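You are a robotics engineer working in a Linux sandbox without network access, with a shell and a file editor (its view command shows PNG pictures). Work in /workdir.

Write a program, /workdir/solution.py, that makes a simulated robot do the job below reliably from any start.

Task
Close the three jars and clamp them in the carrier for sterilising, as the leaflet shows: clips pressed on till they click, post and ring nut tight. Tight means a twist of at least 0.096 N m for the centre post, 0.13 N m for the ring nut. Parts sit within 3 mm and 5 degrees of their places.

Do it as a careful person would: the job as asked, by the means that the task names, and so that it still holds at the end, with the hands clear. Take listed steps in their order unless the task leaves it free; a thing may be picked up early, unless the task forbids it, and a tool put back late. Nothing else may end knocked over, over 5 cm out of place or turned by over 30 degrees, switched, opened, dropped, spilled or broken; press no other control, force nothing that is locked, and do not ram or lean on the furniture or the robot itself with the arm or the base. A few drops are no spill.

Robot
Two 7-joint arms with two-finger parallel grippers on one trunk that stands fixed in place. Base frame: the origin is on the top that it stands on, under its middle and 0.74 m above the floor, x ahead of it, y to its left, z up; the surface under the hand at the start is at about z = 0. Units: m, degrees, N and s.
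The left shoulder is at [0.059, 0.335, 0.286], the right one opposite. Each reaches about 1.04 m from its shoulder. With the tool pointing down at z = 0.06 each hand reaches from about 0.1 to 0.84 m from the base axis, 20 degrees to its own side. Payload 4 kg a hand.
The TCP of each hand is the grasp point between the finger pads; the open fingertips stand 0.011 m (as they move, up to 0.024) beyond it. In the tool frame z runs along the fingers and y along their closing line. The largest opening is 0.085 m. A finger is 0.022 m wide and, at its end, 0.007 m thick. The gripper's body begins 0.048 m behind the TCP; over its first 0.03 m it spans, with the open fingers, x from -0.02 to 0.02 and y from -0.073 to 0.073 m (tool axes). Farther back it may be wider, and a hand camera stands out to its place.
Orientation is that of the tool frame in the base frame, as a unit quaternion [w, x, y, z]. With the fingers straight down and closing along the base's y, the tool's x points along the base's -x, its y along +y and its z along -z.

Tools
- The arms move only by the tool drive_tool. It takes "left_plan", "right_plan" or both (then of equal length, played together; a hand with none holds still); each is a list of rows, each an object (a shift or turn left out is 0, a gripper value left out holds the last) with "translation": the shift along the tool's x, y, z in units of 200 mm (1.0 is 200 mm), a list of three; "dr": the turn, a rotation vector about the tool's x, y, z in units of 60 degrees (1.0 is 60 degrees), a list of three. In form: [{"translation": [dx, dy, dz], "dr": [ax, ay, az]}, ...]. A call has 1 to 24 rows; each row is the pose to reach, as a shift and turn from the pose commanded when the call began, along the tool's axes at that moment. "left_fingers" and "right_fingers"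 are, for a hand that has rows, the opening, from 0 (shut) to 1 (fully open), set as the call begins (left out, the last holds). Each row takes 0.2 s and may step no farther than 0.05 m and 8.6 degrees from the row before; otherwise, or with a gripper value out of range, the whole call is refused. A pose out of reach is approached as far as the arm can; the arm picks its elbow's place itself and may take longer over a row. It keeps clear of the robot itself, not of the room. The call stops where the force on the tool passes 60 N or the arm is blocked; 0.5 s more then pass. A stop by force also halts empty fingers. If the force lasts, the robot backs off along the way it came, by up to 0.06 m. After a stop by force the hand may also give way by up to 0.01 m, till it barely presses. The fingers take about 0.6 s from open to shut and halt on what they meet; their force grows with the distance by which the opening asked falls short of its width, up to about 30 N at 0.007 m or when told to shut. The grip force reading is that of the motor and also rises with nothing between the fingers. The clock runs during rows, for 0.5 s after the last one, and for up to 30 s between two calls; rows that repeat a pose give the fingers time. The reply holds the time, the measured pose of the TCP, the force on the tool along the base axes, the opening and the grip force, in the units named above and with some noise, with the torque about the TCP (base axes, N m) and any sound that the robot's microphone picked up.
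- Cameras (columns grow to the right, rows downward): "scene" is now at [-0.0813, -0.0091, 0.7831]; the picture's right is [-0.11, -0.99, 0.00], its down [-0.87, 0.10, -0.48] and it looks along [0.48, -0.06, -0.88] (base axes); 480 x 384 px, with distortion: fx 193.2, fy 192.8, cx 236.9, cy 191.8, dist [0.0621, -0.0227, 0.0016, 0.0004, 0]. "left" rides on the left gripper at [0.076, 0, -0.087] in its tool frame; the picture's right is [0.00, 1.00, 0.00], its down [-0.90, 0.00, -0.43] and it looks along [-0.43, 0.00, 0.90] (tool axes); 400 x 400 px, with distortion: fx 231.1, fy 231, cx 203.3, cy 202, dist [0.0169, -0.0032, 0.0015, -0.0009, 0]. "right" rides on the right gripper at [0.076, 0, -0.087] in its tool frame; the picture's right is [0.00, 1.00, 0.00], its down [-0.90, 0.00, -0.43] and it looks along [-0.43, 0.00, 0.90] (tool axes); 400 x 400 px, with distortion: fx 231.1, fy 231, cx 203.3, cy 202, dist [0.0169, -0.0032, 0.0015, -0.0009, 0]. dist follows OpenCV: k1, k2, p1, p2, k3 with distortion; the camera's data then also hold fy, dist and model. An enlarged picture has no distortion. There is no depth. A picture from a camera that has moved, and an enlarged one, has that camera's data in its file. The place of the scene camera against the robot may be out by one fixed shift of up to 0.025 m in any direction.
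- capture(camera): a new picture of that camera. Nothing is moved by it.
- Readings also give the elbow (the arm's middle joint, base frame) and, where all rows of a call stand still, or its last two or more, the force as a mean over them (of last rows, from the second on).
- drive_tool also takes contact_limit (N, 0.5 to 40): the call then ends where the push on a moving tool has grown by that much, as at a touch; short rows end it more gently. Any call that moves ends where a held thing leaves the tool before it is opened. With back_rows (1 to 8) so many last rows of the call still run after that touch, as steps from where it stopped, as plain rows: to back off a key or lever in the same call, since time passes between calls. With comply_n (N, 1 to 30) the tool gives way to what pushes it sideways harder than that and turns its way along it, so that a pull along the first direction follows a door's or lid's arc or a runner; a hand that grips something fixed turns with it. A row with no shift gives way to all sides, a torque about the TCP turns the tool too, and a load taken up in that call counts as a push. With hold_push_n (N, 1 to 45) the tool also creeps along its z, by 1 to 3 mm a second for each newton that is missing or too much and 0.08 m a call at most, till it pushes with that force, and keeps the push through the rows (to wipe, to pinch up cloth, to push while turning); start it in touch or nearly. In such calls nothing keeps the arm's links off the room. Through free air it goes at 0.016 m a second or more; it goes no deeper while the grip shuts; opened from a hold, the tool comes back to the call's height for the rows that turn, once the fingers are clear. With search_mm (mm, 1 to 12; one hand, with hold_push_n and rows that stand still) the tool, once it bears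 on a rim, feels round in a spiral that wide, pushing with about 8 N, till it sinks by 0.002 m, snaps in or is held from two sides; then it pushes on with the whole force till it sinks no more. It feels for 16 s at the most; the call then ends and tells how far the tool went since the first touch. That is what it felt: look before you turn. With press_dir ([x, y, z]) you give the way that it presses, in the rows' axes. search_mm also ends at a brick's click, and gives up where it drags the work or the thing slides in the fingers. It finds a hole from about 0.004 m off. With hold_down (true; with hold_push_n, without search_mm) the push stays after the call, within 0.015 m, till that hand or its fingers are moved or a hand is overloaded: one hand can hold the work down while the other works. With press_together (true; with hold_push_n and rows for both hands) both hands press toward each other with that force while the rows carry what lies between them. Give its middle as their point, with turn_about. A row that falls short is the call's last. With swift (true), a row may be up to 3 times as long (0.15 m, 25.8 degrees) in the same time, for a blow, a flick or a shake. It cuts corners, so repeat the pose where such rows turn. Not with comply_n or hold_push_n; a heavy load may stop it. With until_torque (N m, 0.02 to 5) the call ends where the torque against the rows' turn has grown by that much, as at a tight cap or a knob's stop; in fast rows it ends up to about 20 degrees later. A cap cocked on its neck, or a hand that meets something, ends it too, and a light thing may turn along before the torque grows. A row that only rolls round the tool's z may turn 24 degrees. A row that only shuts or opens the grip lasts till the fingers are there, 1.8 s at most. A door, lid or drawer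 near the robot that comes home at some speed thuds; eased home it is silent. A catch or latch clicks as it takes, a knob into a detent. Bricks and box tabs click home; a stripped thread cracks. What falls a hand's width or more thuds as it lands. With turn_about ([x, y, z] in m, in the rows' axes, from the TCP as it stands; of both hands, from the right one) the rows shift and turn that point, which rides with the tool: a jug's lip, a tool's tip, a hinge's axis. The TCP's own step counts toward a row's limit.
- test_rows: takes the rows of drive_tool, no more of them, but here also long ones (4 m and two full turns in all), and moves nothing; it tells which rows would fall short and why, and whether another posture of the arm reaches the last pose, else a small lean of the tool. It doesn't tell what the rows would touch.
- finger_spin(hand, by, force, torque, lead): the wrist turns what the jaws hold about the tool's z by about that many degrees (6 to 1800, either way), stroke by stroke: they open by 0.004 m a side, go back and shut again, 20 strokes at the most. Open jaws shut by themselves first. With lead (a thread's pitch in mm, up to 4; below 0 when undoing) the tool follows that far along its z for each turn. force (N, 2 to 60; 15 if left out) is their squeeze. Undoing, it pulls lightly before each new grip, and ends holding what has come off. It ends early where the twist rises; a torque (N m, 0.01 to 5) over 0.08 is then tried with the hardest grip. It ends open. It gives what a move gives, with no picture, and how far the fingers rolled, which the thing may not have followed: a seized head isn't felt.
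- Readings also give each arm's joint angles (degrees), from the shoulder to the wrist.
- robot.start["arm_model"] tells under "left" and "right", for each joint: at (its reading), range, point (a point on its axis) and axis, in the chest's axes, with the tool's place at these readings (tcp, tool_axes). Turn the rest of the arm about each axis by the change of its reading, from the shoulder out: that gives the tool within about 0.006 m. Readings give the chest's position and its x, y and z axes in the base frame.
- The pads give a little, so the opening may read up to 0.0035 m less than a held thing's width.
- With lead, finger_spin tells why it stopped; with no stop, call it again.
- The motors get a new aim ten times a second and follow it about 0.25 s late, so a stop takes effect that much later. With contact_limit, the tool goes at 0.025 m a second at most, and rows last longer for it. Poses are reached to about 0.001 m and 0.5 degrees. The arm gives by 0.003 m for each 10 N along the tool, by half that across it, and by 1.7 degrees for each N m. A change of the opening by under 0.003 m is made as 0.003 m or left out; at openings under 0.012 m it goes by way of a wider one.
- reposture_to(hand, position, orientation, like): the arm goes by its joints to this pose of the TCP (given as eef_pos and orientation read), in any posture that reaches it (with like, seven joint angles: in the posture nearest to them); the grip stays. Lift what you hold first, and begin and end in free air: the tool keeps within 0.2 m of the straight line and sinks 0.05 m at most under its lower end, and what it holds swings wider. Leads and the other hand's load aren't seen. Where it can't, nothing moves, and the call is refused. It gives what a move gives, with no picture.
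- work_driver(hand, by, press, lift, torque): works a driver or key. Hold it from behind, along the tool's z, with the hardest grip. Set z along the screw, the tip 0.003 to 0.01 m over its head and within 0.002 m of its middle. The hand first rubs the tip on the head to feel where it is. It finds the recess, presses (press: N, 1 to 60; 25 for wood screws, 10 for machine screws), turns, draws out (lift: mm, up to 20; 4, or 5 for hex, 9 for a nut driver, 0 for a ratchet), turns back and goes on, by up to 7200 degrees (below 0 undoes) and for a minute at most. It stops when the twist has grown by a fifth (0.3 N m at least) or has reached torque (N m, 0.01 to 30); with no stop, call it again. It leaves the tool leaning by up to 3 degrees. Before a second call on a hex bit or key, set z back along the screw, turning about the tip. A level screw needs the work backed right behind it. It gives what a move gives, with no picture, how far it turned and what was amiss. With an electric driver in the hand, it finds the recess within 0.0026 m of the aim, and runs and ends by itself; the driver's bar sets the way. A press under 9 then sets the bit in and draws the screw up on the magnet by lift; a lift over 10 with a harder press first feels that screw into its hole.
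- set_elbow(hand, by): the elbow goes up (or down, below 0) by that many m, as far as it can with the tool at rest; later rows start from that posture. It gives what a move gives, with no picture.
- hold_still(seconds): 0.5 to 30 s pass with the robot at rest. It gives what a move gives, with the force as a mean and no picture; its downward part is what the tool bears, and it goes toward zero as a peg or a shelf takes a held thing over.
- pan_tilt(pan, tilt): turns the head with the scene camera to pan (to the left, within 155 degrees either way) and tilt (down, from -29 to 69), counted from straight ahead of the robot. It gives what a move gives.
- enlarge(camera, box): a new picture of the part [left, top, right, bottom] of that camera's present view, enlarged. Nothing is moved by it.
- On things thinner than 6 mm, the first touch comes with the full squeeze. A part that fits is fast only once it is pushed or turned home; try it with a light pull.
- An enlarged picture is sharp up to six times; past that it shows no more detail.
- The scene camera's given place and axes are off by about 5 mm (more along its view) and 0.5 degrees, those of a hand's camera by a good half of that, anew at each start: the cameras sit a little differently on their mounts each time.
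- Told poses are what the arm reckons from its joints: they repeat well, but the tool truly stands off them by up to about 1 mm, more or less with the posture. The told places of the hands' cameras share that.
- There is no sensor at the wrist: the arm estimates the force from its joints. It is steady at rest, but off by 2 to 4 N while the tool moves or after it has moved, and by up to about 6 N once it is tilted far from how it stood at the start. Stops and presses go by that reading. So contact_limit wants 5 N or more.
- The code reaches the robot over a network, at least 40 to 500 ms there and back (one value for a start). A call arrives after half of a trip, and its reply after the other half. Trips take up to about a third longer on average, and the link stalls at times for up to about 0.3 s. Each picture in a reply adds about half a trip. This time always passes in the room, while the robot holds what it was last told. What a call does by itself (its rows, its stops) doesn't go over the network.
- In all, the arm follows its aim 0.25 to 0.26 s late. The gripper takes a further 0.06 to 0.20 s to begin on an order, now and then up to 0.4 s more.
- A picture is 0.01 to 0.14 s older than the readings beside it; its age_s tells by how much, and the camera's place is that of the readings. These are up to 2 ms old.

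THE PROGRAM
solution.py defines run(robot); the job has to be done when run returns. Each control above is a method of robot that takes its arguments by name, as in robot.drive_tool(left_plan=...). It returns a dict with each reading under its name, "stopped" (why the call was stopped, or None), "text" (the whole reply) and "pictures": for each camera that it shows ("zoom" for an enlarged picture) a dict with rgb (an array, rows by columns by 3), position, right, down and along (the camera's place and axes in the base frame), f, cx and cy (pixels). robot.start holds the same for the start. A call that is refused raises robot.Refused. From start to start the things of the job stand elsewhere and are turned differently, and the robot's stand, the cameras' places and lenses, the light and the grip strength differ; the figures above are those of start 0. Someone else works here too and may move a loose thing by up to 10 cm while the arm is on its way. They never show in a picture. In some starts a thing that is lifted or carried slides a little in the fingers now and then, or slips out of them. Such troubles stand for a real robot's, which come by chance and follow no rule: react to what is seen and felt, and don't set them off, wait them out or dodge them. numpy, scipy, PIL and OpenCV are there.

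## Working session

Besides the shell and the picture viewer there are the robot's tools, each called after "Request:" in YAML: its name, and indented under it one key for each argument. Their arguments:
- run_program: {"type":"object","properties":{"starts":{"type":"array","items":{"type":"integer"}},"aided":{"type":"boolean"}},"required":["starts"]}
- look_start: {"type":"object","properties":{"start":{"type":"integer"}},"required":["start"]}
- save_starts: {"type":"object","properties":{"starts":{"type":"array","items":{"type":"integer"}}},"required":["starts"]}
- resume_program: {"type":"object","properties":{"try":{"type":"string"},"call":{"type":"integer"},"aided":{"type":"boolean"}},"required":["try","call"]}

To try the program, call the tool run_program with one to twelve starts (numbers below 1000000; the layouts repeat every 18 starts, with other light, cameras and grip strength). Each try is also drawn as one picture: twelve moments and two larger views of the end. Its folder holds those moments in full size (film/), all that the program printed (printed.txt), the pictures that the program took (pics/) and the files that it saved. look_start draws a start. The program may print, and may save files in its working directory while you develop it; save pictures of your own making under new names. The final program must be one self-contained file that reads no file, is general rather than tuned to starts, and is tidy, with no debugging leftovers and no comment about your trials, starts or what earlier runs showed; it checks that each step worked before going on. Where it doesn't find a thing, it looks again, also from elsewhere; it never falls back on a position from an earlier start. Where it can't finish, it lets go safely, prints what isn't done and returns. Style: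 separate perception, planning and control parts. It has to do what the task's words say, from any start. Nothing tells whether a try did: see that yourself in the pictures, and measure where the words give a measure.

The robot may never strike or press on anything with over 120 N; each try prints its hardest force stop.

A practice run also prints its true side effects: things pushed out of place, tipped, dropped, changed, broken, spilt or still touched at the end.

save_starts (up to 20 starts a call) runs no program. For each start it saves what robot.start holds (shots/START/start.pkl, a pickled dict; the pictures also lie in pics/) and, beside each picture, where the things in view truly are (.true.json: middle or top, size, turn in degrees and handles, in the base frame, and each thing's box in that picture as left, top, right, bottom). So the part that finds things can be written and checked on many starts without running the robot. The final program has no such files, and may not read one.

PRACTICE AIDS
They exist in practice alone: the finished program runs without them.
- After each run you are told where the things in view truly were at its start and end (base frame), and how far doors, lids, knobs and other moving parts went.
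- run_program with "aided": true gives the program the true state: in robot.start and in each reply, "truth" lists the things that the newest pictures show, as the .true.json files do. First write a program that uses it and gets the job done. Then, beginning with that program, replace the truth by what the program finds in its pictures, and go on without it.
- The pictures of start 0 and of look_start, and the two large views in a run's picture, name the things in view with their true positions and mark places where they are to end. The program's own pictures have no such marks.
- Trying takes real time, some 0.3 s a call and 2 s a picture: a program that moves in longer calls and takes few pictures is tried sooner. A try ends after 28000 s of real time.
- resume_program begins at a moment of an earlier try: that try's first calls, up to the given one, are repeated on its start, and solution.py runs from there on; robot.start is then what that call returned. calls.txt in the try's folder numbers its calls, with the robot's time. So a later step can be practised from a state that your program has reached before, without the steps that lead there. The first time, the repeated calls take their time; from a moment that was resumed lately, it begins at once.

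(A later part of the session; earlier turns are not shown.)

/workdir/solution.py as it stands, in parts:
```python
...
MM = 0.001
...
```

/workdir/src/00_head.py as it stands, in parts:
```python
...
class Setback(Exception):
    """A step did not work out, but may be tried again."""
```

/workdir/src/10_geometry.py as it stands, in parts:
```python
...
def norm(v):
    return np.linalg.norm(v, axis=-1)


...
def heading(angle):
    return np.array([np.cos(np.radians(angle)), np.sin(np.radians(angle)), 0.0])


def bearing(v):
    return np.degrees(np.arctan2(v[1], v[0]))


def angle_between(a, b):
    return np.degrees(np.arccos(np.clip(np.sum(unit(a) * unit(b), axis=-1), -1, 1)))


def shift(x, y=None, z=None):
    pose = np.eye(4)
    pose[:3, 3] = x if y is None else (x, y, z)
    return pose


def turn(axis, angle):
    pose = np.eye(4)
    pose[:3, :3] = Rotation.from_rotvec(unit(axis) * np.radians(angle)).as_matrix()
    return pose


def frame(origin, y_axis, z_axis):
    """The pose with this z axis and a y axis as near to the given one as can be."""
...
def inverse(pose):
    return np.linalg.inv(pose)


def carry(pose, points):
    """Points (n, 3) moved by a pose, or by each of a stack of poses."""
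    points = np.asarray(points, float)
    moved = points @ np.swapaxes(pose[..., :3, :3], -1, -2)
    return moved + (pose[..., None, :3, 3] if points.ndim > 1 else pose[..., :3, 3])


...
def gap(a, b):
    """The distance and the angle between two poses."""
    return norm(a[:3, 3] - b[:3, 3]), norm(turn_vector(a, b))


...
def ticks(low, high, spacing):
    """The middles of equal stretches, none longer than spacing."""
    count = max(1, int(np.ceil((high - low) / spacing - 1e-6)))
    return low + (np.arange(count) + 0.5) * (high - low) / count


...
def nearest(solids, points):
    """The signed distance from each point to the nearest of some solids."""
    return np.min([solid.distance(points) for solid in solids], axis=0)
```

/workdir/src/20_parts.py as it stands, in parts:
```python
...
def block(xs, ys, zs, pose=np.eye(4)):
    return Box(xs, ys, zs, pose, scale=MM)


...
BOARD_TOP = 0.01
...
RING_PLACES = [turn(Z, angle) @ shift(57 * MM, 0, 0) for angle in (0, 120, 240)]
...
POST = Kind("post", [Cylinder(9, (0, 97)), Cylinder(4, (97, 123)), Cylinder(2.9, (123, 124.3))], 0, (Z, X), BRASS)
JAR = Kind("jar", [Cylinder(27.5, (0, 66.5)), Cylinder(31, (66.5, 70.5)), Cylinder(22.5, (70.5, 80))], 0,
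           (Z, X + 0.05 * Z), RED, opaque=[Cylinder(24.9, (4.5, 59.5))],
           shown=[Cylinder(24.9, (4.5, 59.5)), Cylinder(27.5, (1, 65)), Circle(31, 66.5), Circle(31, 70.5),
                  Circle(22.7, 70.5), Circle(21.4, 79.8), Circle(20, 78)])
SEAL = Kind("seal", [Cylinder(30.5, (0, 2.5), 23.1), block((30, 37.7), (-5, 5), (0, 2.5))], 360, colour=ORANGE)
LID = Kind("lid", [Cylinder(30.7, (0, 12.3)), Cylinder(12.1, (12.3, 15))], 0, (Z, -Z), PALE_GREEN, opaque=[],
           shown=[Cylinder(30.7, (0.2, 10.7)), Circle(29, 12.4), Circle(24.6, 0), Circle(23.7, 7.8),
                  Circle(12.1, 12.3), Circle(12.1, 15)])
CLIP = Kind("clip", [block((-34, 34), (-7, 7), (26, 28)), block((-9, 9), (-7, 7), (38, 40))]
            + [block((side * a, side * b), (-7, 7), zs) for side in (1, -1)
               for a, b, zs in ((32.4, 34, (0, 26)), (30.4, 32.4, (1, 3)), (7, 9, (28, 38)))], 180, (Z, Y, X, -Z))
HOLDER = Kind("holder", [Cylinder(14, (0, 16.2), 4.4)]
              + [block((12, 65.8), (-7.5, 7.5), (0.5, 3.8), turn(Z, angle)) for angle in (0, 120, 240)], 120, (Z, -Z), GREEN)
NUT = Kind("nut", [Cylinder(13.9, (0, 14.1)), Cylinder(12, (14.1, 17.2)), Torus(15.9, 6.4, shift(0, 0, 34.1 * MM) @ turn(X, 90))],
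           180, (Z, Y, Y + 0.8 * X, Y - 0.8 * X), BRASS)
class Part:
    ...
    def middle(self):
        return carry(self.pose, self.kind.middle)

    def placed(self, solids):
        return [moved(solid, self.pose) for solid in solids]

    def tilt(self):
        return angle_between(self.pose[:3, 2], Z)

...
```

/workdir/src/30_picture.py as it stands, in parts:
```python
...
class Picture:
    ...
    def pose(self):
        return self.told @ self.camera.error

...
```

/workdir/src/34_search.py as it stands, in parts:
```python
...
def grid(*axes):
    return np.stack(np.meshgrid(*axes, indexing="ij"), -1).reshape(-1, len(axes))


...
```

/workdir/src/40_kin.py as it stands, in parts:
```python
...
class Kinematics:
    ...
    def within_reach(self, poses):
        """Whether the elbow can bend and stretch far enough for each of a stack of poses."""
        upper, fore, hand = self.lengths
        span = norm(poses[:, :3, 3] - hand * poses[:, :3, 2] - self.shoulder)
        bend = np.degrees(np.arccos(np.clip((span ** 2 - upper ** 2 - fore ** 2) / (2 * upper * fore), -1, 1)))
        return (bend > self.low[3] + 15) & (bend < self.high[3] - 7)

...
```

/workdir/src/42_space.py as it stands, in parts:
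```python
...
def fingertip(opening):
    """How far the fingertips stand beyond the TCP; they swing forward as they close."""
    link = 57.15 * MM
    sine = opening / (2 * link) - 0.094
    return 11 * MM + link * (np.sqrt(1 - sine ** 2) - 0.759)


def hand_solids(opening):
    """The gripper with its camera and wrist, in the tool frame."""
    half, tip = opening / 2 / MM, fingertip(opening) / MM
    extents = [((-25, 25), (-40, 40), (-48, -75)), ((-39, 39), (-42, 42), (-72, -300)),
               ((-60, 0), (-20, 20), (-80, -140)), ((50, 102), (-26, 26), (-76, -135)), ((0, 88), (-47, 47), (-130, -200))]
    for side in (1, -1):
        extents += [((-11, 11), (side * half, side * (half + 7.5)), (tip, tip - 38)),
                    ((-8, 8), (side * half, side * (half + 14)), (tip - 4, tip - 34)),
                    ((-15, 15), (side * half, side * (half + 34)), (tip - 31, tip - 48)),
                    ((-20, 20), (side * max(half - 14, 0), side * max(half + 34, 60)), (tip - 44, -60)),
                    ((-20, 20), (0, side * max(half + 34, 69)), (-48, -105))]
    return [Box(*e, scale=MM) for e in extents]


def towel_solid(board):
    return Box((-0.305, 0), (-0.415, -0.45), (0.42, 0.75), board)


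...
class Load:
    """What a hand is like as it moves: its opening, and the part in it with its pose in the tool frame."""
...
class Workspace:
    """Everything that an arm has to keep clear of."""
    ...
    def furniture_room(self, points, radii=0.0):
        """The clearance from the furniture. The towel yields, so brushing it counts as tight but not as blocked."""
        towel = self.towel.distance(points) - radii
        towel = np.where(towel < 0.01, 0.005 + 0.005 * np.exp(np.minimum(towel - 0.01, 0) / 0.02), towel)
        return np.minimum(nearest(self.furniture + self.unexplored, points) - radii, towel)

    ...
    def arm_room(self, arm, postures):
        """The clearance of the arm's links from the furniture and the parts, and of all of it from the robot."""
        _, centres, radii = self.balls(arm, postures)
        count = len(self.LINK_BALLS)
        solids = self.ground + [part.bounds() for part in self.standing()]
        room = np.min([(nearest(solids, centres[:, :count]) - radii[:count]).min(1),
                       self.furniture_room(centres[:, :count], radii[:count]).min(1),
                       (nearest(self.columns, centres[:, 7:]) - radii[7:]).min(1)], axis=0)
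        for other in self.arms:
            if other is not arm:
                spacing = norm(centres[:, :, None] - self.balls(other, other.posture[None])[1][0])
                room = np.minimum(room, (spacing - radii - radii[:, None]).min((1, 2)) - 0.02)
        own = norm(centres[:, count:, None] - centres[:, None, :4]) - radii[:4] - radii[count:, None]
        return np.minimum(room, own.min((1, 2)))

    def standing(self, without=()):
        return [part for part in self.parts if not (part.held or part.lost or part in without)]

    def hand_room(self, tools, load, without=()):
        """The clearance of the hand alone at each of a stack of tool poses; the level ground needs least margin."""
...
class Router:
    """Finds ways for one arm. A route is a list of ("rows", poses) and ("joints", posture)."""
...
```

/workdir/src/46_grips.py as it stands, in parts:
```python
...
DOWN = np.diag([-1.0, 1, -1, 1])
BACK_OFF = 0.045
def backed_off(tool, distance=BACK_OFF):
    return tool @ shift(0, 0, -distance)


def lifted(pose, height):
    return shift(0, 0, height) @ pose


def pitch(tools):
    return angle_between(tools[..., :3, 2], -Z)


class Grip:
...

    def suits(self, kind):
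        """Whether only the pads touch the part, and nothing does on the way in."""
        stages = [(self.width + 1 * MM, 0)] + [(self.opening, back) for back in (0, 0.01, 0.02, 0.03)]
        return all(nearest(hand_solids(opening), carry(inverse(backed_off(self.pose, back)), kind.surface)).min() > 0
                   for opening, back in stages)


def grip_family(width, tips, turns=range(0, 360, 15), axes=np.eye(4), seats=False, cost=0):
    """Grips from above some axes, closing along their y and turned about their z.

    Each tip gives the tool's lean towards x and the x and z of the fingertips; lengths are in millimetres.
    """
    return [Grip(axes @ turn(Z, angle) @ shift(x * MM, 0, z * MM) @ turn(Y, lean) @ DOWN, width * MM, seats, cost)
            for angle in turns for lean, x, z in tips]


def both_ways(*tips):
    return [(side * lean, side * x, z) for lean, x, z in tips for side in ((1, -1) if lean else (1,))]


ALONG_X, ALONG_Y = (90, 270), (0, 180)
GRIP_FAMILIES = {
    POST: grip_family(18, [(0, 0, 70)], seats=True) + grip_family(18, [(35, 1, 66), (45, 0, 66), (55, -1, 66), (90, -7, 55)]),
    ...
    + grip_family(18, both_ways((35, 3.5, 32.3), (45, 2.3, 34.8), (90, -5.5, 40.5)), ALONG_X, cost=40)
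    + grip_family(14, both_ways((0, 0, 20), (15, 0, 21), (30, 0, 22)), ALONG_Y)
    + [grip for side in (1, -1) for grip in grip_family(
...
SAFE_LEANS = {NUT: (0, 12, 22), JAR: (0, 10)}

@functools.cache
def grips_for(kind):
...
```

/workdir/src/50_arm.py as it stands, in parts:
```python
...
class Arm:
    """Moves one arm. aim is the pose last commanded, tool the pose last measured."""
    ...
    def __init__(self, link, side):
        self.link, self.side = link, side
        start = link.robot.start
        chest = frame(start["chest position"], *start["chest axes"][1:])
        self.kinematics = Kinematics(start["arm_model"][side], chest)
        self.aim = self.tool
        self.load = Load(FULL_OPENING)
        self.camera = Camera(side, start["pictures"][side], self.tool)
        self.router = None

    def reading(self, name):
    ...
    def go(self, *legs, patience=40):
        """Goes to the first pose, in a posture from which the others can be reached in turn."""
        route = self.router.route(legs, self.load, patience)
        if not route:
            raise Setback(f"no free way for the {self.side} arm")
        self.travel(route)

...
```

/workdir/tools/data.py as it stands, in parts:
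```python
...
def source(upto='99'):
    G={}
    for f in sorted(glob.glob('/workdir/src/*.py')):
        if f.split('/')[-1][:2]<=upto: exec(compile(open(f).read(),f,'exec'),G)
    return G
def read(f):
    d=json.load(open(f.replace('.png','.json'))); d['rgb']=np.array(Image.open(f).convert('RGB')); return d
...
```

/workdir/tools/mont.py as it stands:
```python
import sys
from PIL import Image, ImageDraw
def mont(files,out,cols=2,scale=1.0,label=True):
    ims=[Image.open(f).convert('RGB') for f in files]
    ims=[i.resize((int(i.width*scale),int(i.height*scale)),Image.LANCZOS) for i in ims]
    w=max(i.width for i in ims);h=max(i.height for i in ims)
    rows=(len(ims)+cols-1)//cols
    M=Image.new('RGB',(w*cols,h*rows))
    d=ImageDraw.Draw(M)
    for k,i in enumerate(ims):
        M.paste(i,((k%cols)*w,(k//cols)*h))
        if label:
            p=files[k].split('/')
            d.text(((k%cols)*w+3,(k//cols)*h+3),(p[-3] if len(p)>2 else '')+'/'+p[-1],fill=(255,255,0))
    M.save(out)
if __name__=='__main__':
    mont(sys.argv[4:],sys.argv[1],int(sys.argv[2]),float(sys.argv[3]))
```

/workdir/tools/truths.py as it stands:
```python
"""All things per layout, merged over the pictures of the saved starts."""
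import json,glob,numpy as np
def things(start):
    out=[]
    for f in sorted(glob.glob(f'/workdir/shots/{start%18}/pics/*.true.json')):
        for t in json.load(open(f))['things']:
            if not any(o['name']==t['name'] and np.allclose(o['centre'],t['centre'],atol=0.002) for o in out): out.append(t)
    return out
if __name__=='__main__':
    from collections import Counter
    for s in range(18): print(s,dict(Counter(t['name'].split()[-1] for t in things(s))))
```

View /workdir/start0/pics/000_scene.png

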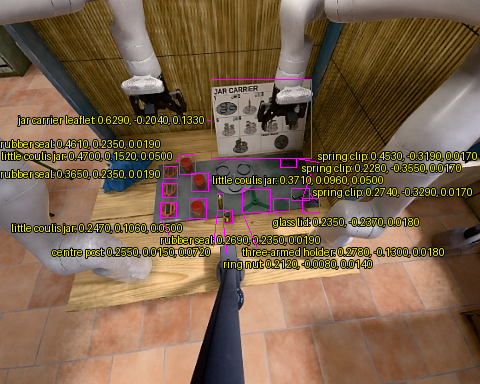

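```bash
cd /workdir && export OMP_NUM_THREADS=1 && python3 - <<'E'
import sys; sys.path.insert(0,'tools')
import truths, numpy as np
for s in range(18):
    T=truths.things(s)
    post=[t for t in T if 'post' in t['name']][0]
    b=np.array([post['centre'][0]+0.11,post['centre'][1]-0.07,0])
    out=[]
    for n in ['jar','lid','clip','holder','nut']:
        for t in T:
            if t['name'].split()[-1]==n:
                c=(np.array(t['centre'])-b)*1000
                out.append(f"{n[0]}({c[0]:.0f},{c[1]:.0f},{c[2]:.0f}|{t['yaw']:.0f},{t['tilt']:.0f})")
    print(s,(b[:2]*1000).round(),' '.join(out))
print(T[0])
E
ls runs/003_start0/pics runs/004_start0/pics runs/002_start1/pics| head -80
```

```text
0 [365. -55.] j(-118,161,50|169,0) j(6,151,50|-8,0) j(105,207,50|-179,0) l(-130,-182,18|-93,0) l(0,-185,18|-90,0) l(96,-185,18|-90,0) c(-91,-274,17|-70,90) c(-137,-300,17|121,90) c(88,-264,17|83,90) h(-87,-75,18|90,0) n(-153,47,14|88,91)
1 [365. -55.] j(-140,135,50|-62,0) j(0,185,50|-90,0) j(123,162,50|-172,0) l(-156,-201,16|116,17) l(0,-185,18|-90,0) l(91,-152,18|-25,0) c(-102,-341,17|4,90) c(-30,-252,17|14,90) c(64,-334,17|165,90) h(-87,-75,18|90,0) n(-95,32,20|151,106)
2 [365. -55.] j(-142,202,50|-143,0) j(3,165,50|151,0) j(130,189,50|134,0) l(-7,-357,17|-132,7) l(0,-185,18|-90,0) l(117,-152,18|-77,0) c(-151,-343,17|-108,117) c(-57,-241,17|-171,90) c(117,-351,17|84,92) h(-150,-56,18|-155,0) n(-108,110,20|38,106)
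3 [ 365. -105.] j(-132,164,50|-121,0) j(24,151,50|85,0) j(142,162,50|84,0) l(-84,-184,18|-176,0) c(-65,-354,18|-37,119) c(-110,-279,17|-87,90) c(57,-318,17|-36,90) h(-87,-75,18|90,0) n(-164,34,15|-90,121)
4 [315. -55.] j(-146,195,50|122,0) j(28,167,50|148,0) j(130,171,50|-44,0) l(-85,-207,18|78,0) l(0,-185,18|-90,0) l(96,-185,18|-90,0) c(-71,-357,16|31,113) c(0,-290,30|-90,0) c(134,-303,17|-88,90) h(-87,-75,18|90,0) n(-160,19,15|-90,121)
5 [315. -55.] j(-93,148,50|-90,0) j(0,185,50|-90,0) j(104,166,50|75,0) l(-96,-185,18|-90,0) l(0,-185,18|-90,0) l(96,-185,18|-90,0) c(-75,-360,14|-15,109) c(-41,-259,17|126,90) c(33,-322,17|-39,90) h(-87,-75,18|90,0) n(-115,10,37|-90,0)
6 [365. -55.] j(-222,146,29|-97,87) j(0,185,50|-90,0) j(221,175,29|-94,87) l(-108,-198,18|-68,0) l(7,-203,18|-79,0) l(101,-210,18|-4,0) c(-144,-308,17|-126,90) c(-27,-293,17|93,90) c(17,-353,17|-90,90) h(-87,-75,18|90,0) n(-115,10,37|-90,0)
7 [315. -55.] j(-94,199,50|82,0) j(0,185,50|-90,0) j(134,166,50|-157,0) l(-152,-198,17|122,19) l(0,-185,18|-90,0) l(96,-185,18|-90,0) c(-62,-355,17|-32,115) c(0,-290,30|-90,0) c(63,-286,17|-169,90) h(-87,-75,18|90,0) n(-148,112,14|69,91)
8 [365. -55.] j(-118,156,50|-137,0) j(9,167,50|-137,0) j(215,159,30|94,87) l(-107,-255,18|102,0) l(0,-185,18|-90,0) l(96,-185,18|-90,0) c(-64,-353,17|-176,90) c(-19,-317,17|19,90) c(105,-336,17|165,90) h(-163,-82,16|-49,10) n(-157,74,14|152,90)
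9 [365. -55.] j(-144,156,50|-81,0) j(-4,205,50|84,0) j(130,148,50|-5,0) l(-112,-198,18|-123,0) l(0,-185,18|-90,0) l(87,-157,18|6,0) c(-65,-342,17|-34,90) c(-140,-331,17|147,90) c(18,-275,17|171,90) h(-87,-75,18|90,0) n(-142,24,14|102,91)
10 [365. -55.] j(-127,168,50|-149,0) j(10,165,50|121,0) j(112,153,50|119,0) l(-51,-338,18|-179,0) l(0,-185,18|-90,0) l(86,-154,18|12,0) c(-155,-292,16|148,83) c(-58,-247,17|-166,90) c(56,-254,17|159,90) h(-87,-75,18|90,0) n(-96,26,20|-81,106)
11 [365. -55.] j(-96,155,50|22,0) j(0,185,50|-90,0) j(215,155,30|83,87) l(-96,-185,18|-90,0) l(0,-185,18|-90,0) l(84,-159,18|87,0) c(-135,-268,17|-58,90) c(-29,-308,17|-25,90) c(96,-336,17|-143,90) h(-87,-75,18|90,0) n(-115,10,37|-90,0)
12 [365. -55.] j(-97,164,50|-52,0) j(0,185,50|-90,0) j(134,174,50|-74,0) l(-157,-223,16|-13,16) l(0,-185,18|-90,0) l(96,-185,18|-90,0) c(-121,-352,17|163,90) c(-34,-312,17|28,90) c(116,-243,17|171,90) h(-142,-103,20|97,12) n(-115,10,37|-90,0)
13 [365. -55.] j(-139,142,50|-144,0) j(-29,181,50|-114,0) j(63,171,50|-13,0) l(-96,-185,18|-90,0) l(0,-185,18|-90,0) l(96,-185,18|-90,0) c(-80,-343,17|82,90) c(-34,-246,17|-5,90) c(61,-336,17|157,90) h(-87,-75,18|90,0) n(-115,10,37|-90,0)
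14 [365. -55.] j(-132,157,50|156,0) j(8,156,50|-104,0) j(124,171,50|149,0) l(-148,-248,18|168,0) l(0,-185,18|-90,0) l(85,-206,18|-2,0) c(-38,-341,17|81,90) c(-152,-347,17|121,90) c(57,-355,17|157,90) h(-87,-75,18|90,0) n(-14,-261,20|22,106)
15 [315. -55.] j(-218,177,29|100,87) j(-16,168,50|-135,0) j(132,200,50|156,0) l(-96,-185,18|-90,0) l(0,-185,18|-90,0) l(96,-185,18|-90,0) c(-139,-285,17|180,90) c(1,-355,17|36,116) c(127,-280,17|-116,90) h(-87,-75,18|90,0) n(-115,10,37|-90,0)
16 [365. -55.] j(-201,78,30|110,87) j(-10,179,50|126,0) j(213,153,30|-100,87) l(-96,-185,18|-90,0) l(0,-185,18|-90,0) l(96,-185,18|-90,0) c(-94,-271,17|-81,90) c(-63,-338,17|-12,90) c(104,-317,17|96,90) h(-87,-75,18|90,0) n(-164,23,12|1,100)
17 [365. -55.] j(-147,200,50|-122,0) j(7,168,50|-37,0) j(219,183,30|-106,87) l(-138,-184,18|85,0) l(60,-150,18|160,0) l(90,-235,18|-1,0) c(-95,-360,14|12,109) c(-39,-303,17|96,90) c(59,-332,17|-109,90) h(-87,-75,18|90,0) n(-147,72,14|66,91)
{'name': 'little coulis jar', 'centre': [0.218, 0.145, 0.05], 'size': [0.062, 0.062, 0.08], 'yaw': -122.0, 'tilt': 0, 'foot_top_z': [0.01, 0.09]}
runs/002_start1/pics:
000_left.json
000_left.png
000_right.json
000_right.png
000_scene.json
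000_scene.png

runs/003_start0/pics:
000_left.json
000_left.png
000_right.json
000_right.png
000_scene.json
000_scene.png
003_scene.json
003_scene.png
004_zoom.json
004_zoom.png
005_zoom.json
005_zoom.png
006_zoom.json
006_zoom.png
007_zoom.json
007_zoom.png
008_zoom.json
008_zoom.png
009_zoom.json
009_zoom.png
010_zoom.json
010_zoom.png
011_zoom.json
011_zoom.png

runs/004_start0/pics:
000_left.json
000_left.png
000_right.json
000_right.png
000_scene.json
000_scene.png
005_zoom.json
005_zoom.png
007_zoom.json
007_zoom.png
010_zoom.json
010_zoom.png
012_zoom.json
012_zoom.png
014_zoom.json
014_zoom.png
017_zoom.json
017_zoom.png
021_zoom.json
021_zoom.png
023_zoom.json
023_zoom.png
026_zoom.json
026_zoom.png
028_zoom.json
028_zoom.png
032_zoom.json
032_zoom.png
034_zoom.json
034_zoom.png
037_zoom.json
037_zoom.png
039_zoom.json
039_zoom.png
043_zoom.json
043_zoom.png
046_zoom.json
046_zoom.png
```

```bash
cd /workdir && python3 tools/mont.py v/a.png 4 0.8 runs/003_start0/pics/00[4-9]_zoom.png runs/003_start0/pics/01[01]_zoom.png && cat dev/e5.py dev/e6.py dev/e7.py | head -150; head -30 runs/010_start0/printed.txt
```

```text
def run(robot):
    print(list(robot.start.keys()))
    b=Dbg(robot); L,R=b.L,b.R
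    C=np.array([0.4029,-0.0529,0]); J=[C+0.057*heading(a) for a in(60,180,300)]
    L.move(up(L.aim,0.12))
    for k,(p,yaw) in enumerate([((0.371,0.096),150),((0.247,0.106),180),((0.47,0.152),150)]):
        G=ori([*p,0.087],yaw)
        L.go(up(G,0.08),G); L.move(G,opening=0.085,settle=1); L.stay(1,opening=0); b.show(L,'grip')
        L.move(up(G,0.16),settle=2); b.show(L,'lift')
        if k==0: b.zoom(L,[*p,0.21],0.06); b.tr('jar')
        P=ori(J[k]+Z*0.11,[240,180,120][k])
        L.go(up(P,0.13),P); L.move(P,settle=2); b.show(L,'hover')
        L.move(up(P,-0.025),step=0.003,contact_limit=6); b.show(L,'touch')
        L.set_opening(0.085); L.move(up(P,0.1)); b.tr('jar','left')
    b.look(L,J[0]+Z*0.09,-90,40,0.2,0.04)
    b.look(L,J[0]+Z*0.09,150,-25,0.2,0.04)
    G=ori([0.365,0.235,0.0185+fingertip(0.061)],180)
    L.go(up(G,0.08),G); L.move(G,opening=0.075,settle=2)
    for w in (0.064,0.060,0.056):
        L.stay(1,opening=w); b.show(L,'seal grip')
    b.zoom(L,[0.365,0.235,0.02],0.05)
    L.move(up(G,0.1),settle=2); b.show(L,'lift'); b.tr('seal','left')
def run(robot):
    b=Dbg(robot); L,R=b.L,b.R
    C=np.array([0.4029,-0.0529,0]); J=[C+0.057*heading(a) for a in(60,180,300)]
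    G=ori([0.365,0.235,0.014+fingertip(0.061)],180)
    L.move(up(G,0.05),opening=0.075); L.move(G,settle=2)
    for w in (0.058,0.054,0.05,0.045):
        L.stay(1,opening=w); b.show(L,'seal grip')
        L.move(up(G,0.02),settle=1); b.tr('seal',r=b.zoom(L,[0.365,0.235,0.035],0.05)); L.move(G,settle=1)
    L.stay(1,opening=0.075); L.move(up(G,0.06))
    print('tab')
    G=ori([0.269-0.0315-0.011,0.235,0.0165+fingertip(0.012)],180)
    L.move(up(G,0.04),opening=0.025); L.move(G,settle=2); b.show(L,'at tab')
    L.stay(1,opening=0); b.show(L,'tab grip')
    L.move(up(G,0.02),settle=1); b.show(L,'tab lift'); b.tr('seal',r=b.zoom(L,[0.26,0.235,0.035],0.05)); L.move(G,settle=1)
    L.stay(1,opening=0.025); L.move(up(G,0.06))
    print('wall')
    G=ori([0.461,0.235+0.027,0.0183+fingertip(0.007)],180)
    L.move(up(G,0.04),opening=0.018); L.move(G,settle=2); b.show(L,'at wall')
    L.stay(1,opening=0); b.show(L,'wall grip')
    L.move(up(G,0.02),settle=1); b.show(L,'wall lift'); b.tr('seal',r=b.zoom(L,[0.461,0.245,0.035],0.05)); L.move(G,settle=1)
    L.stay(1,opening=0.018); L.move(up(G,0.06))
    for w in (0.0,0.03,0.06,0.085):
        G=ori([0.36,0.12,0.06],180); L.move(G,opening=w,settle=3)
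        L.move(up(G,-0.05),step=0.002,contact_limit=5); L.stay(3); b.show(L,'tip %.4f model %.4f'%(L.tool[2,3]-0.01,fingertip(w)))
def run(robot):
    b=Dbg(robot); L,R=b.L,b.R
    def put(A,G,seal,jar,yaw,low):
        off=inverse(G)@shift(seal)
        P=shift(np.r_[jar,0.095])@turn(Z,yaw)@inverse(off)
        A.move(up(G,0.12)); A.go(up(P,0.04),P); A.move(P,settle=2); A.true_up(P); b.see(A,'seal',np.r_[jar,0.095])
        A.move(up(P,-low),step=0.002,contact_limit=5); b.show(A,'lowered'); b.see(A,'seal',np.r_[jar,0.085])
    print('tab')
    S=np.array([0.365,0.235,0.019])
    G=ori([0.365-0.0318-0.011,0.235,0.014+fingertip(0.01)],180)
    L.go(up(G,0.12),G); L.move(G,opening=0.024,settle=2); L.true_up(G); b.show(L,'at tab')
    L.stay(1,opening=0.0); b.show(L,'grip'); b.see(L,'seal',S)
    L.move(up(G,0.03),settle=1); b.show(L,'lift'); b.see(L,'seal',S+0.03*Z)
    put(L,G,S,[0.371,0.096],0,0.014)
    L.stay(1,opening=0.024); L.move(up(L.aim,0.05)); b.see(L,'seal',[0.371,0.096,0.085]); L.move(up(L.aim,0.05))
    print('wall')
    S=np.array([0.461,0.235,0.019])
    G=ori([0.461,0.235+0.0262,0.014+fingertip(0.01)],180)
    L.go(up(G,0.12),G); L.move(G,opening=0.018,settle=2); L.true_up(G); b.show(L,'at wall')
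    L.stay(1,opening=0); b.show(L,'grip'); b.see(L,'seal',S)
    L.move(up(G,0.03),settle=1); b.show(L,'lift'); b.see(L,'seal',S+0.03*Z)
    put(L,G,S,[0.47,0.152],0,0.005)
    L.stay(1,opening=0.018); L.move(up(L.aim,0.05)); b.see(L,'seal',[0.47,0.152,0.085]); L.move(up(L.aim,0.1))
    L.go(ori([0.5,0.42,0.3],150))
    print('outer')
    S=np.array([0.269,0.235,0.019])
    G=ori([0.269,0.235,0.014+fingertip(0.058)],180)
    R.go(up(G,0.15),G); R.move(G,opening=0.075,settle=2); R.true_up(G)
    for w in (0.060,0.056):
        R.stay(1,opening=w); b.show(R,'grip')
    b.see(R,'seal',S)
    R.move(up(G,0.03),settle=1); b.show(R,'lift'); b.see(R,'seal',S+0.03*Z)
    put(R,G,S,[0.247,0.106],0,0.011)
    R.stay(1,opening=0.072); R.move(up(R.aim,0.05)); b.see(R,'seal',[0.247,0.106,0.085]); R.move(up(R.aim,0.05))
['stopped', 'text', 'time_s', 'left_eef_pos', 'left_orientation', 'left_wrist_force', 'left_mean force', 'left_moment', 'left_opening', 'left_gripper_force', 'left_joint angles', 'left_elbow', 'right_eef_pos', 'right_orientation', 'right_wrist_force', 'right_mean force', 'right_moment', 'right_opening', 'right_gripper_force', 'right_joint angles', 'right_elbow', 'chest position', 'chest axes', 'head pan, tilt', 'fingers rolled', 'strokes', 'truth', 'pictures', 'arm_model']
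[4] grip t=186.5 p=[0.3701 0.0957 0.0874] d=[-0.9 -0.3  0.4] F=[ 1.3  1.2 -3. ] M=[-0.11  0.33  0.17] open=0.0615 g=29.7 
[5] lift t=188.6 p=[0.37   0.0962 0.2471] d=[-1.   0.2  0.1] F=[ 1.  -1.5 -4.2] M=[ 0.23  0.3  -0.05] open=0.0615 g=29.6 
   TRUE jar [([0.247, 0.106, 0.05], 169.0, 0, [0.01, 0.09]), ([0.371, 0.096, 0.209], -8.0, 0, [0.169, 0.249]), ([0.47, 0.152, 0.05], -179.0, 0, [0.01, 0.09])]
[9] hover t=194.9 p=[ 0.4309 -0.0032  0.11  ] d=[-0.5  0.3  0. ] F=[ 0.5  0.1 -6. ] M=[-0.11  0.29  0.11] open=0.0615 g=29.7 
[10] touch t=197.2 p=[ 0.431  -0.0041  0.0969] d=[0. 0. 0.] F=[ 0.3 -0.2 -5.8] M=[-0.35  0.01  0.11] open=0.0615 g=30.0 ["stopped in row 7 (left hand): the force on the tool changed by as much as was asked; the commanded pose now lies on the row's line, as far along as the tool got"]
   TRUE jar [([0.247, 0.106, 0.05], 169.0, 0, [0.01, 0.09]), ([0.431, -0.004, 0.059], 83.0, 0, [0.019, 0.099]), ([0.47, 0.152, 0.05], -179.0, 0, [0.01, 0.09])]
[16] grip t=206.8 p=[0.2468 0.1065 0.0877] d=[-0.2  0.5  0.7] F=[ 0.2 -0.4 -1.2] M=[0.05 0.09 0.05] open=0.0609 g=29.6 
[17] lift t=208.9 p=[0.247  0.1065 0.2472] d=[0.  0.5 0.2] F=[-1.3 -0.5 -3.5] M=[0.14 0.05 0.05] open=0.0609 g=29.5 
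[19] hover t=212.9 p=[ 0.3457 -0.0521  0.1092] d=[-0.2  0.8 -0.8] F=[-1.1 -0.7 -3.8] M=[ 0.07 -0.12  0.08] open=0.0609 g=30.2 
[20] touch t=215.2 p=[ 0.3463 -0.0525  0.0971] d=[0. 0. 0.] F=[-0.6 -1.  -5.1] M=[0.17 0.06 0.11] open=0.0609 g=30.0 ["stopped in row 7 (left hand): the force on the tool changed by as much as was asked; the commanded pose now lies on the row's line, as far along as the tool got"]
   TRUE jar [([0.347, -0.053, 0.059], 169.0, 0, [0.019, 0.099]), ([0.431, -0.004, 0.059], 83.0, 0, [0.019, 0.099]), ([0.47, 0.152, 0.05], -179.0, 0, [0.01, 0.09])]
[26] grip t=224.4 p=[0.4694 0.1525 0.0859] d=[-0.6  0.5 -1.1] F=[-0.2  0.8 -1.5] M=[0.   0.05 0.06] open=0.0612 g=29.4 
[27] lift t=226.5 p=[0.4695 0.1527 0.2461] d=[-0.5  0.7 -0.9] F=[-0.5  1.5 -5.3] M=[-0.22 -0.05  0.02] open=0.0612 g=29.5 
[29] hover t=230.9 p=[ 0.431  -0.1022  0.1099] d=[-0.4  0.1 -0.1] F=[-0.5  0.2 -3.9] M=[ 0.01  0.03 -0.11] open=0.0612 g=29.5 
[30] touch t=233.4 p=[ 0.4308 -0.1015  0.0951] d=[0. 0. 0.] F=[-0.2  0.8 -3.8] M=[-0.07  0.07  0.03] open=0.0612 g=29.2 ["stopped in row 8 (left hand): the force on the tool changed by as much as was asked; the commanded pose now lies on the row's line, as far along as the tool got"]
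   TRUE jar [([0.347, -0.053, 0.059], 169.0, 0, [0.019, 0.099]), ([0.431, -0.004, 0.059], 83.0, 0, [0.019, 0.099]), ([0.431, -0.102, 0.059], 151.0, 0, [0.019, 0.099])]
[40] seal grip t=253.0 p=[0.3647 0.2345 0.0368] d=[-0.3 -0.5 -0.7] F=[-0.4  2.1 -2.5] M=[-0.21  0.    0.11] open=0.0644 g=0.0 
[41] seal grip t=254.3 p=[0.3647 0.2345 0.0368] d=[-0.3 -0.5 -0.7] F=[-0.5  2.  -2.6] M=[-0.19  0.01  0.1 ] open=0.0604 g=0.7 
[42] seal grip t=255.5 p=[0.3647 0.2345 0.0368] d=[-0.3 -0.5 -0.7] F=[-0.4  1.9 -1.7] M=[-0.17  0.07  0.11] open=0.0547 g=0.7 
[44] lift t=257.9 p=[0.365  0.2342 0.1371] d=[ 0.  -0.8 -0.4] F=[-0.4 -0.1 -3.1] M=[-0.01  0.15  0.01] open=0.0544 g=0.1 
   TRUE seal [([0.269, 0.235, 0.019], -90.0, 0, [0.018, 0.021]), ([0.365, 0.235, 0.019], -90.0, 0, [0.018, 0.021]), ([0.461, 0.235, 0.019], -90.0, 0, [0.018, 0.021])]
```

View /workdir/v/a.png

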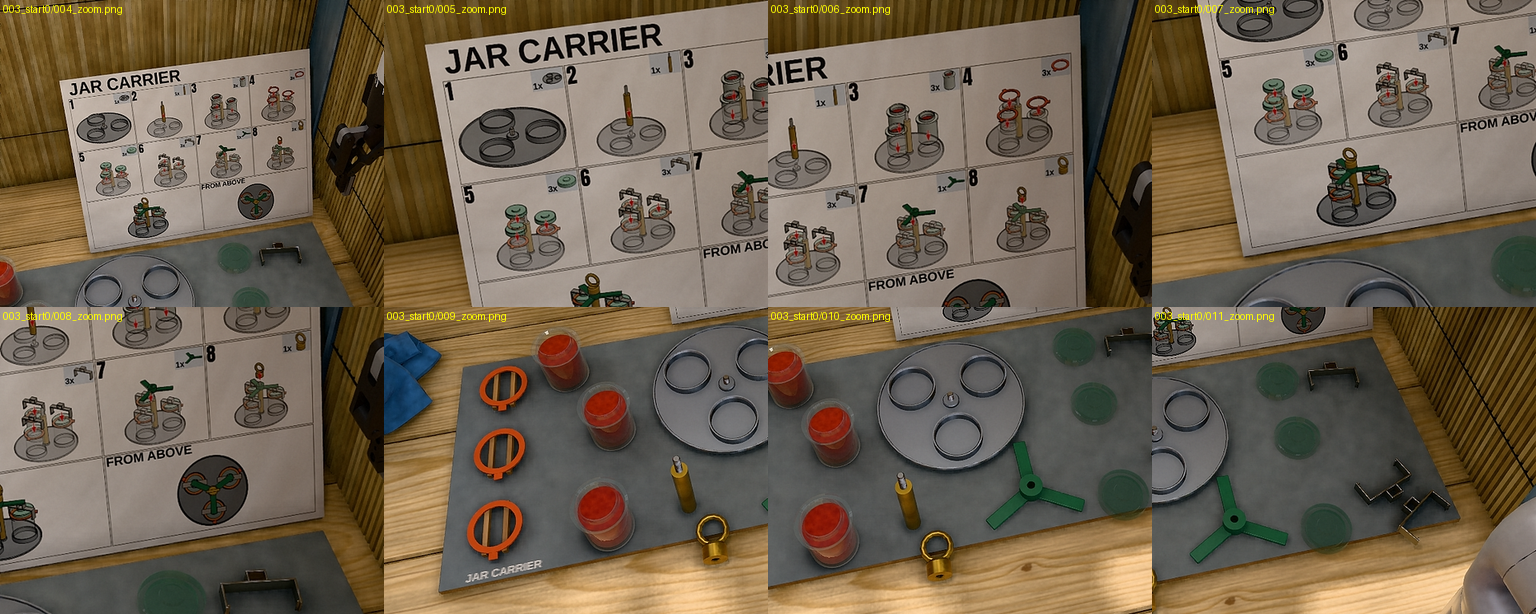

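```bash
cd /workdir && export OMP_NUM_THREADS=1 && python3 - <<'E'
import re
p='src/42_space.py'; s=open(p).read()
old=s[s.index('def hand_solids'):s.index('def towel_solid')]
new='''def hand_solids(opening):
    """The gripper with its camera and wrist, in the tool frame."""
    half, tip = opening / 2 / MM, fingertip(opening) / MM
    solids = [block(*extents) for extents in (
        ((-25, 25), (-40, 40), (-48, -75)), ((-39, 39), (-42, 42), (-72, -300)), ((-60, 0), (-20, 20), (-80, -140)),
        ((50, 102), (-26, 26), (-76, -135)), ((0, 88), (-47, 47), (-130, -200)))]
    for side in (1, -1):
        solids += [block((-width, width), (side * inner, side * outer), zs) for width, inner, outer, zs in (
            (11, half, half + 7.5, (tip, tip - 38)), (8, half, half + 14, (tip - 4, tip - 34)),
            (15, half + 1, half + 34, (tip - 31, tip - 48)), (20, half + 2, max(half + 34, 60), (tip - 44, -60)),
            (20, 0, max(half + 34, 69), (-48, -105)))]
        knuckle, root = np.array([[0, side * (half + 7.5), tip - 44.5], [0, side * 13.2, -77.5]]) * MM
        solids.append(block((-19.5, 19.5), (-6, 6), (-5, 57), frame(knuckle, Y, root - knuckle)))
    return solids


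'''
s=s.replace(old,new); open(p,'w').write(s)

p='src/46_grips.py'; s=open(p).read()
a=s.index('    def suits'); b=s.index('def grip_family')
s=s[:a].rstrip()+'\n\n\n'+s[b:]
s=s[:s.index('@functools.cache')].rstrip()+'\n\n\n'
s=s.replace('GRIP_FAMILIES','GRIPS')
open(p,'w').write(s)
E
cat > tools/gripcheck.py <<'E'
import sys,time; sys.path.insert(0,'/workdir/tools')
from data import *
G=source('46'); globals().update({k:v for k,v in G.items() if not k.startswith('__')})
def room(g,kind):
    stages=[(g.width+2*MM,0)]+[(g.opening,b) for b in (0,0.01,0.02,0.03)]
    return min(nearest(hand_solids(o),carry(inverse(backed_off(g.pose,b)),kind.surface)).min() for o,b in stages)
for k in GRIPS:
    out={}
    for g in GRIPS[k]:
        key=(round(g.width*1e3),round(pitch(g.pose)*np.sign(g.pose[2,0]+1e-9)))
        if len(out.setdefault(key,[]))<6: out[key].append(room(g,k))
    print(k.name,len(GRIPS[k]),' '.join(f'{x}:{min(v)*1e3:.1f}' for x,v in out.items()))
E
python3 tools/gripcheck.py
```

```text
post 120 (18, 0):1.0 (18, 35):1.0 (18, 45):1.0 (18, 55):1.0 (18, 90):1.0
jar 288 (62, 0):1.0 (62, 15):1.0 (62, -15):1.0 (55, 40):1.0 (55, 47):1.0 (55, 55):1.0 (55, 70):1.0 (55, -70):1.0 (55, 90):1.0 (55, -90):1.0 (55, 110):1.0 (55, -110):1.0
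seal 6 (10, 0):1.0 (10, -15):1.0 (10, -25):1.0 (10, 15):1.0 (10, 25):1.0
lid 120 (61, 0):1.0 (61, 15):1.0 (61, -15):1.0 (61, 25):1.0 (61, -25):1.0
clip 68 (18, 0):0.9 (68, 35):1.0 (68, -35):1.0 (68, 45):1.0 (68, -45):1.0 (68, 55):1.0 (68, -55):1.0 (68, 70):1.0 (68, -70):1.0 (68, 90):1.0 (68, -90):1.0 (68, 110):1.0 (68, -110):1.0 (18, 35):1.0 (18, -35):1.0 (18, 45):1.0 (18, -45):1.0 (18, 90):1.0 (18, -90):1.0 (14, 0):1.0 (14, 15):1.0 (14, -15):1.0 (14, 30):1.0 (14, -30):1.0 (14, 90):1.0
holder 72 (28, 0):1.0 (28, 15):1.0 (28, -15):1.0
nut 222 (6, 0):1.0 (6, 25):1.0 (6, -25):1.0 (28, 75):1.0 (28, -75):1.0 (28, 90):1.0 (28, -90):1.0 (28, 105):1.0 (28, -105):1.0
```

```bash
cd /workdir && export OMP_NUM_THREADS=1 && python3 - <<'E'
p='src/42_space.py'; s=open(p).read()
s=s.replace("""        for other in self.arms:
            if other is not arm:
""","""        for other in self.arms:
            if other is not arm and (other.resting or not arm.resting):
""")
s=s.replace('''        """The clearance of the arm's links from the furniture and the parts, and of all of it from the robot."""''',
'''        """The clearance of the arm's links from the furniture and the parts, and of all of it from the robot.

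        A resting arm sets out only after the other has gone to rest, so it need not mind where that works now.
        """''')
open(p,'w').write(s)
p='src/46_grips.py'; s=open(p).read()
s=s.replace("both_ways((0, 0, 20), (15, 0, 21), (30, 0, 22)), ALONG_Y)","both_ways((0, 0, 20), (15, 0, 21), (30, 0, 22), (45, 0, 22)), ALONG_Y)")
open(p,'w').write(s)
p='src/50_arm.py'; s=open(p).read()
s=s.replace("        self.router = None\n","        self.router, self.resting = None, False\n")
s+='''class Crew:
    """The two arms. One works while the other rests out of its way."""

    RESTS = {"left": shift(0.08, 0.42, 0.33) @ turn(Z, 150) @ DOWN, "right": shift(0.03, -0.25, 0.36) @ turn(Z, 180) @ DOWN}

    def __init__(self, link, board):
        self.arms = [Arm(link, side) for side in self.RESTS]
        self.space = Workspace(self.arms, board)
        for arm in self.arms:
            arm.router = Router(arm, self.space)

    def send_to_rest(self, arm):
        if not arm.resting:
            arm.go(self.space.board @ self.RESTS[arm.side], patience=600)
            arm.resting = True

    def call_on(self, arm):
        for other in self.arms:
            if other is not arm:
                self.send_to_rest(other)
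        arm.resting = False
        return arm

    def arms_for(self, point):
        """Both arms, the handier for a point first; near the middle that is the one at work."""
        aside = carry(inverse(self.space.board), point)[1]
        return sorted(self.arms, key=lambda arm: 0.24 * arm.resting - aside * (1 if arm.side == "left" else -1))


'''
open(p,'w').write(s)
E
cat > src/48_moves.py <<'E'
# ======================================================================================
# Planning: the assembly and the moves that build it
# ======================================================================================

ANY_YAW = range(0, 360, 15)
MAX_PITCH, MAX_SLOPE = 60, 24
GRIP_ROOM = 2.5 * MM


class Seat:
    """The place of one part: an offset (mm) from its base, and the yaws it may have, in the carrier's axes."""

    def __init__(self, kind, carrier, base, offset, yaws=ANY_YAW):
        self.kind, self.carrier, self.base, self.yaws = kind, carrier, base, yaws
        self.offset, self.part = np.array(offset) * MM, None

    def support(self):
        return self.base.part if self.base else self.carrier

    def poses(self):
        origin = frame(self.support().pose[:3, 3], self.carrier.pose[:3, 1], Z) @ shift(self.offset)
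        return np.array([origin @ turn(Z, yaw) for yaw in self.yaws])

    def miss(self, pose):
        """By what distance and angle a part at this pose misses the seat."""
        if self.yaws is ANY_YAW:
            return norm(pose[:3, 3] - self.poses()[0, :3, 3]), angle_between(pose[:3, 2], Z)
        return min((gap(pose, goal) for goal in self.poses()), key=lambda miss: miss[1])


def assembly(carrier):
    """The seats, in the order of the leaflet."""
    post = Seat(POST, carrier, None, (0, 0, 14.3))
    jars = [Seat(JAR, carrier, None, ring[:3, 3] / MM + 8.7 * Z) for ring in RING_PLACES]
    return [post, *jars,
            *(Seat(SEAL, carrier, jar, (0, 0, 70.5), [bearing(jar.offset)]) for jar in jars),
            *(Seat(LID, carrier, jar, (0, 0, 73)) for jar in jars),
            *(Seat(CLIP, carrier, jar, (0, 0, 63), (30, 210)) for jar in jars),
            Seat(HOLDER, carrier, post, (0, 0, 97), (0, 120, 240)),
            Seat(NUT, carrier, post, (0, 0, 113.2))]


def resting_on(kind, attitude, spot):
    """The pose in which a kind, turned as given, has its middle over a spot and touches that spot's level."""
    pose = shift(spot) @ attitude @ shift(-kind.middle)
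    return lifted(pose, spot[2] - carry(pose, kind.hull)[:, 2].min())


def spun_level(part):
    """A part's pose, where it is round spun about its axis till its y is level."""
    if part.kind.period or part.tilt() < 3:
        return part.pose
    return frame(part.pose[:3, 3], np.cross(Z, part.pose[:3, 2]), part.pose[:3, 2])


class Move:
    """An arm takes a part with a grip and sets it down at one of the goals: on its seat, or else on the board."""

    def __init__(self, arm, part, grip, goals, cost, seats=False):
        self.arm, self.part, self.grip, self.goals, self.cost, self.seats = arm, part, grip, goals, cost, seats


class Planner:
    """Finds the next move that brings a part nearer to its seat."""

    SPOTS = np.r_[grid(ticks(-0.125, 0.125, 0.05), (-0.27, -0.23, -0.19, -0.15, 0.15, 0.19, 0.23), (BOARD_TOP,)),
                  grid((-0.115,), (-0.1, -0.05, 0, 0.05, 0.1), (BOARD_TOP,))]

    def __init__(self, space):
        self.space, self.failed = space, []

    def usable(self, arm, tools):
        """Whether the hand points far enough down, closes nearly level and is within reach."""
        level = np.abs(tools[:, 2, 1]) < np.sin(np.radians(MAX_SLOPE))
        return (pitch(tools) < MAX_PITCH) & level & arm.kinematics.within_reach(tools)

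    def grip_room(self, part, grip, tools):
        """The least clearance of the hand as it comes, closes and lifts."""
        stages = [(grip.opening, backed_off(tools, back)) for back in (0, 0.015, 0.03, BACK_OFF)]
        stages += [(grip.width, lifted(tools, height)) for height in (0, 0.02)]
        room = np.full(len(tools), np.inf)
        for opening, poses in stages:
            live = room > GRIP_ROOM
            if live.any():
                room[live] = np.minimum(room[live], self.space.hand_room(poses[live], Load(opening), [part]))
        return room

    def strain(self, part, grip, tools):
        """The cost of holding a part with the hand at each of these poses, infinite if there is no room."""
        room = self.grip_room(part, grip, tools)
        cost = 15000 * np.maximum(0, 0.009 - room) + 0.5 * pitch(tools) + 300 * np.abs(tools[:, 2, 1])
        return np.where(room > GRIP_ROOM, cost, np.inf)

    def picks(self, arm, part, grips):
        """The grips with which an arm can take a part: (cost, grip, posture), the best first."""
        part.pose = spun_level(part)
        tools, found = part.pose @ np.array([grip.pose for grip in grips]), []
        for index in np.flatnonzero(self.usable(arm, tools)):
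            grip = grips[index]
            cost = self.strain(part, grip, tools[index:index + 1])[0] + grip.cost + 300 * self.failed.count((arm, part, grip))
            if np.isfinite(cost):
                effort, posture = arm.router.effort(tools[index], arm.posture)
                if np.isfinite(effort):
                    found.append((cost + 0.5 * effort, grip, posture))
        return sorted(found, key=lambda pick: pick[0])

    def places(self, arm, part, grip, goals, posture, count=12):
        """The goals at which a part so held can be set down: (cost, goal), the best first."""
        tools, found = goals @ grip.pose, []
        usable = np.flatnonzero(self.usable(arm, tools))
        for batch in np.array_split(usable, len(usable) // 24 + 1):
            costs = self.strain(part, grip, tools[batch]) + 3 * angle_between(goals[batch, :3, 2], Z)
            found += [(cost + arm.router.effort(tools[index], posture)[0], goals[index])
                      for index, cost in zip(batch, costs) if np.isfinite(cost)]
            found = [place for place in found if np.isfinite(place[0])]
            if len(found) >= count:
                break
        return sorted(found, key=lambda place: place[0])

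    def best_move(self, arm, part, grips, goals, seats=False):
        moves = []
        for cost, grip, posture in self.picks(arm, part, grips):
            places = self.places(arm, part, grip, goals, posture)
            if places:
                moves.append(Move(arm, part, grip, [goal for _, goal in places], cost + places[0][0], seats))
            if len(moves) == 4:
                break
        return min(moves, key=lambda move: move.cost, default=None)

    def spots(self, part, count=3):
        """Free places on the board near a part."""
        spots = carry(self.space.board, self.SPOTS)
        others = [solid for other in self.space.standing([part]) for solid in other.placed(other.kind.solids)]
        room = np.minimum(nearest(others, spots + 0.01 * Z), self.space.furniture_room(spots) - 0.04) - part.kind.radius
        order = np.argsort(norm(spots - part.middle()) - 6 * np.minimum(room, 0.04))
        return spots[order[room[order] > 0.012][:count]]

    def upright_goals(self, part):
        """Poses on the board in which a part stands, or leans so little that it comes to stand."""
        attitudes = [turn(Z, yaw) @ turn(heading(way), lean) for lean in SAFE_LEANS.get(part.kind, (0,))
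                     for way in range(0, 360, 30 if lean else 360) for yaw in range(0, 360, 30)]
        return np.array([resting_on(part.kind, attitude, spot) for spot in self.spots(part) for attitude in attitudes])

    def seating(self, arm, part, seat):
        return self.best_move(arm, part, [grip for grip in GRIPS[part.kind] if grip.seats], seat.poses(), seats=True)

    def standing_up(self, arm, part, _):
        goals = self.upright_goals(part)
        return self.best_move(arm, part, GRIPS[part.kind], goals) if len(goals) else None

    def laying_aside(self, arm, part, seat):
        """A move that leaves a part lying, but so that it can be stood up next."""
        rest = max((side * rest for rest in part.kind.rests[1:2] for side in (1, -1)), default=None,
                   key=lambda rest: part.pose[2, :3] @ rest)
        if rest is None or not len(self.spots(part)):
            return None
        level = inverse(frame(np.zeros(3), np.cross(rest, Z + 0.1 * X), rest))
        goals = np.array([resting_on(part.kind, turn(Z, yaw) @ level, spot)
                          for spot in self.spots(part, 2) for yaw in range(0, 360, 30)])
        move, pose = self.best_move(arm, part, GRIPS[part.kind], goals), part.pose
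        for part.pose in move.goals if move else ():
            if self.standing_up(arm, part, seat):
                move.goals, part.pose = [part.pose], pose
                return move
        part.pose = pose
        return None

    def next_move(self, seat, arms_for):
        """The simplest move for any of the loose parts that belong on a seat."""
        parts = [part for part in self.space.standing() if part.kind is seat.kind and not part.fitted]
        for choice, way in itertools.product((0, 1), (self.seating, self.standing_up, self.laying_aside)):
            moves = [way(arms_for(part.middle())[choice], part, seat) for part in parts]
            if any(moves):
                return min(filter(None, moves), key=lambda move: move.cost)
        raise Setback(f"no {seat.kind.name} can be reached")


E
```

```text
(no output)
```

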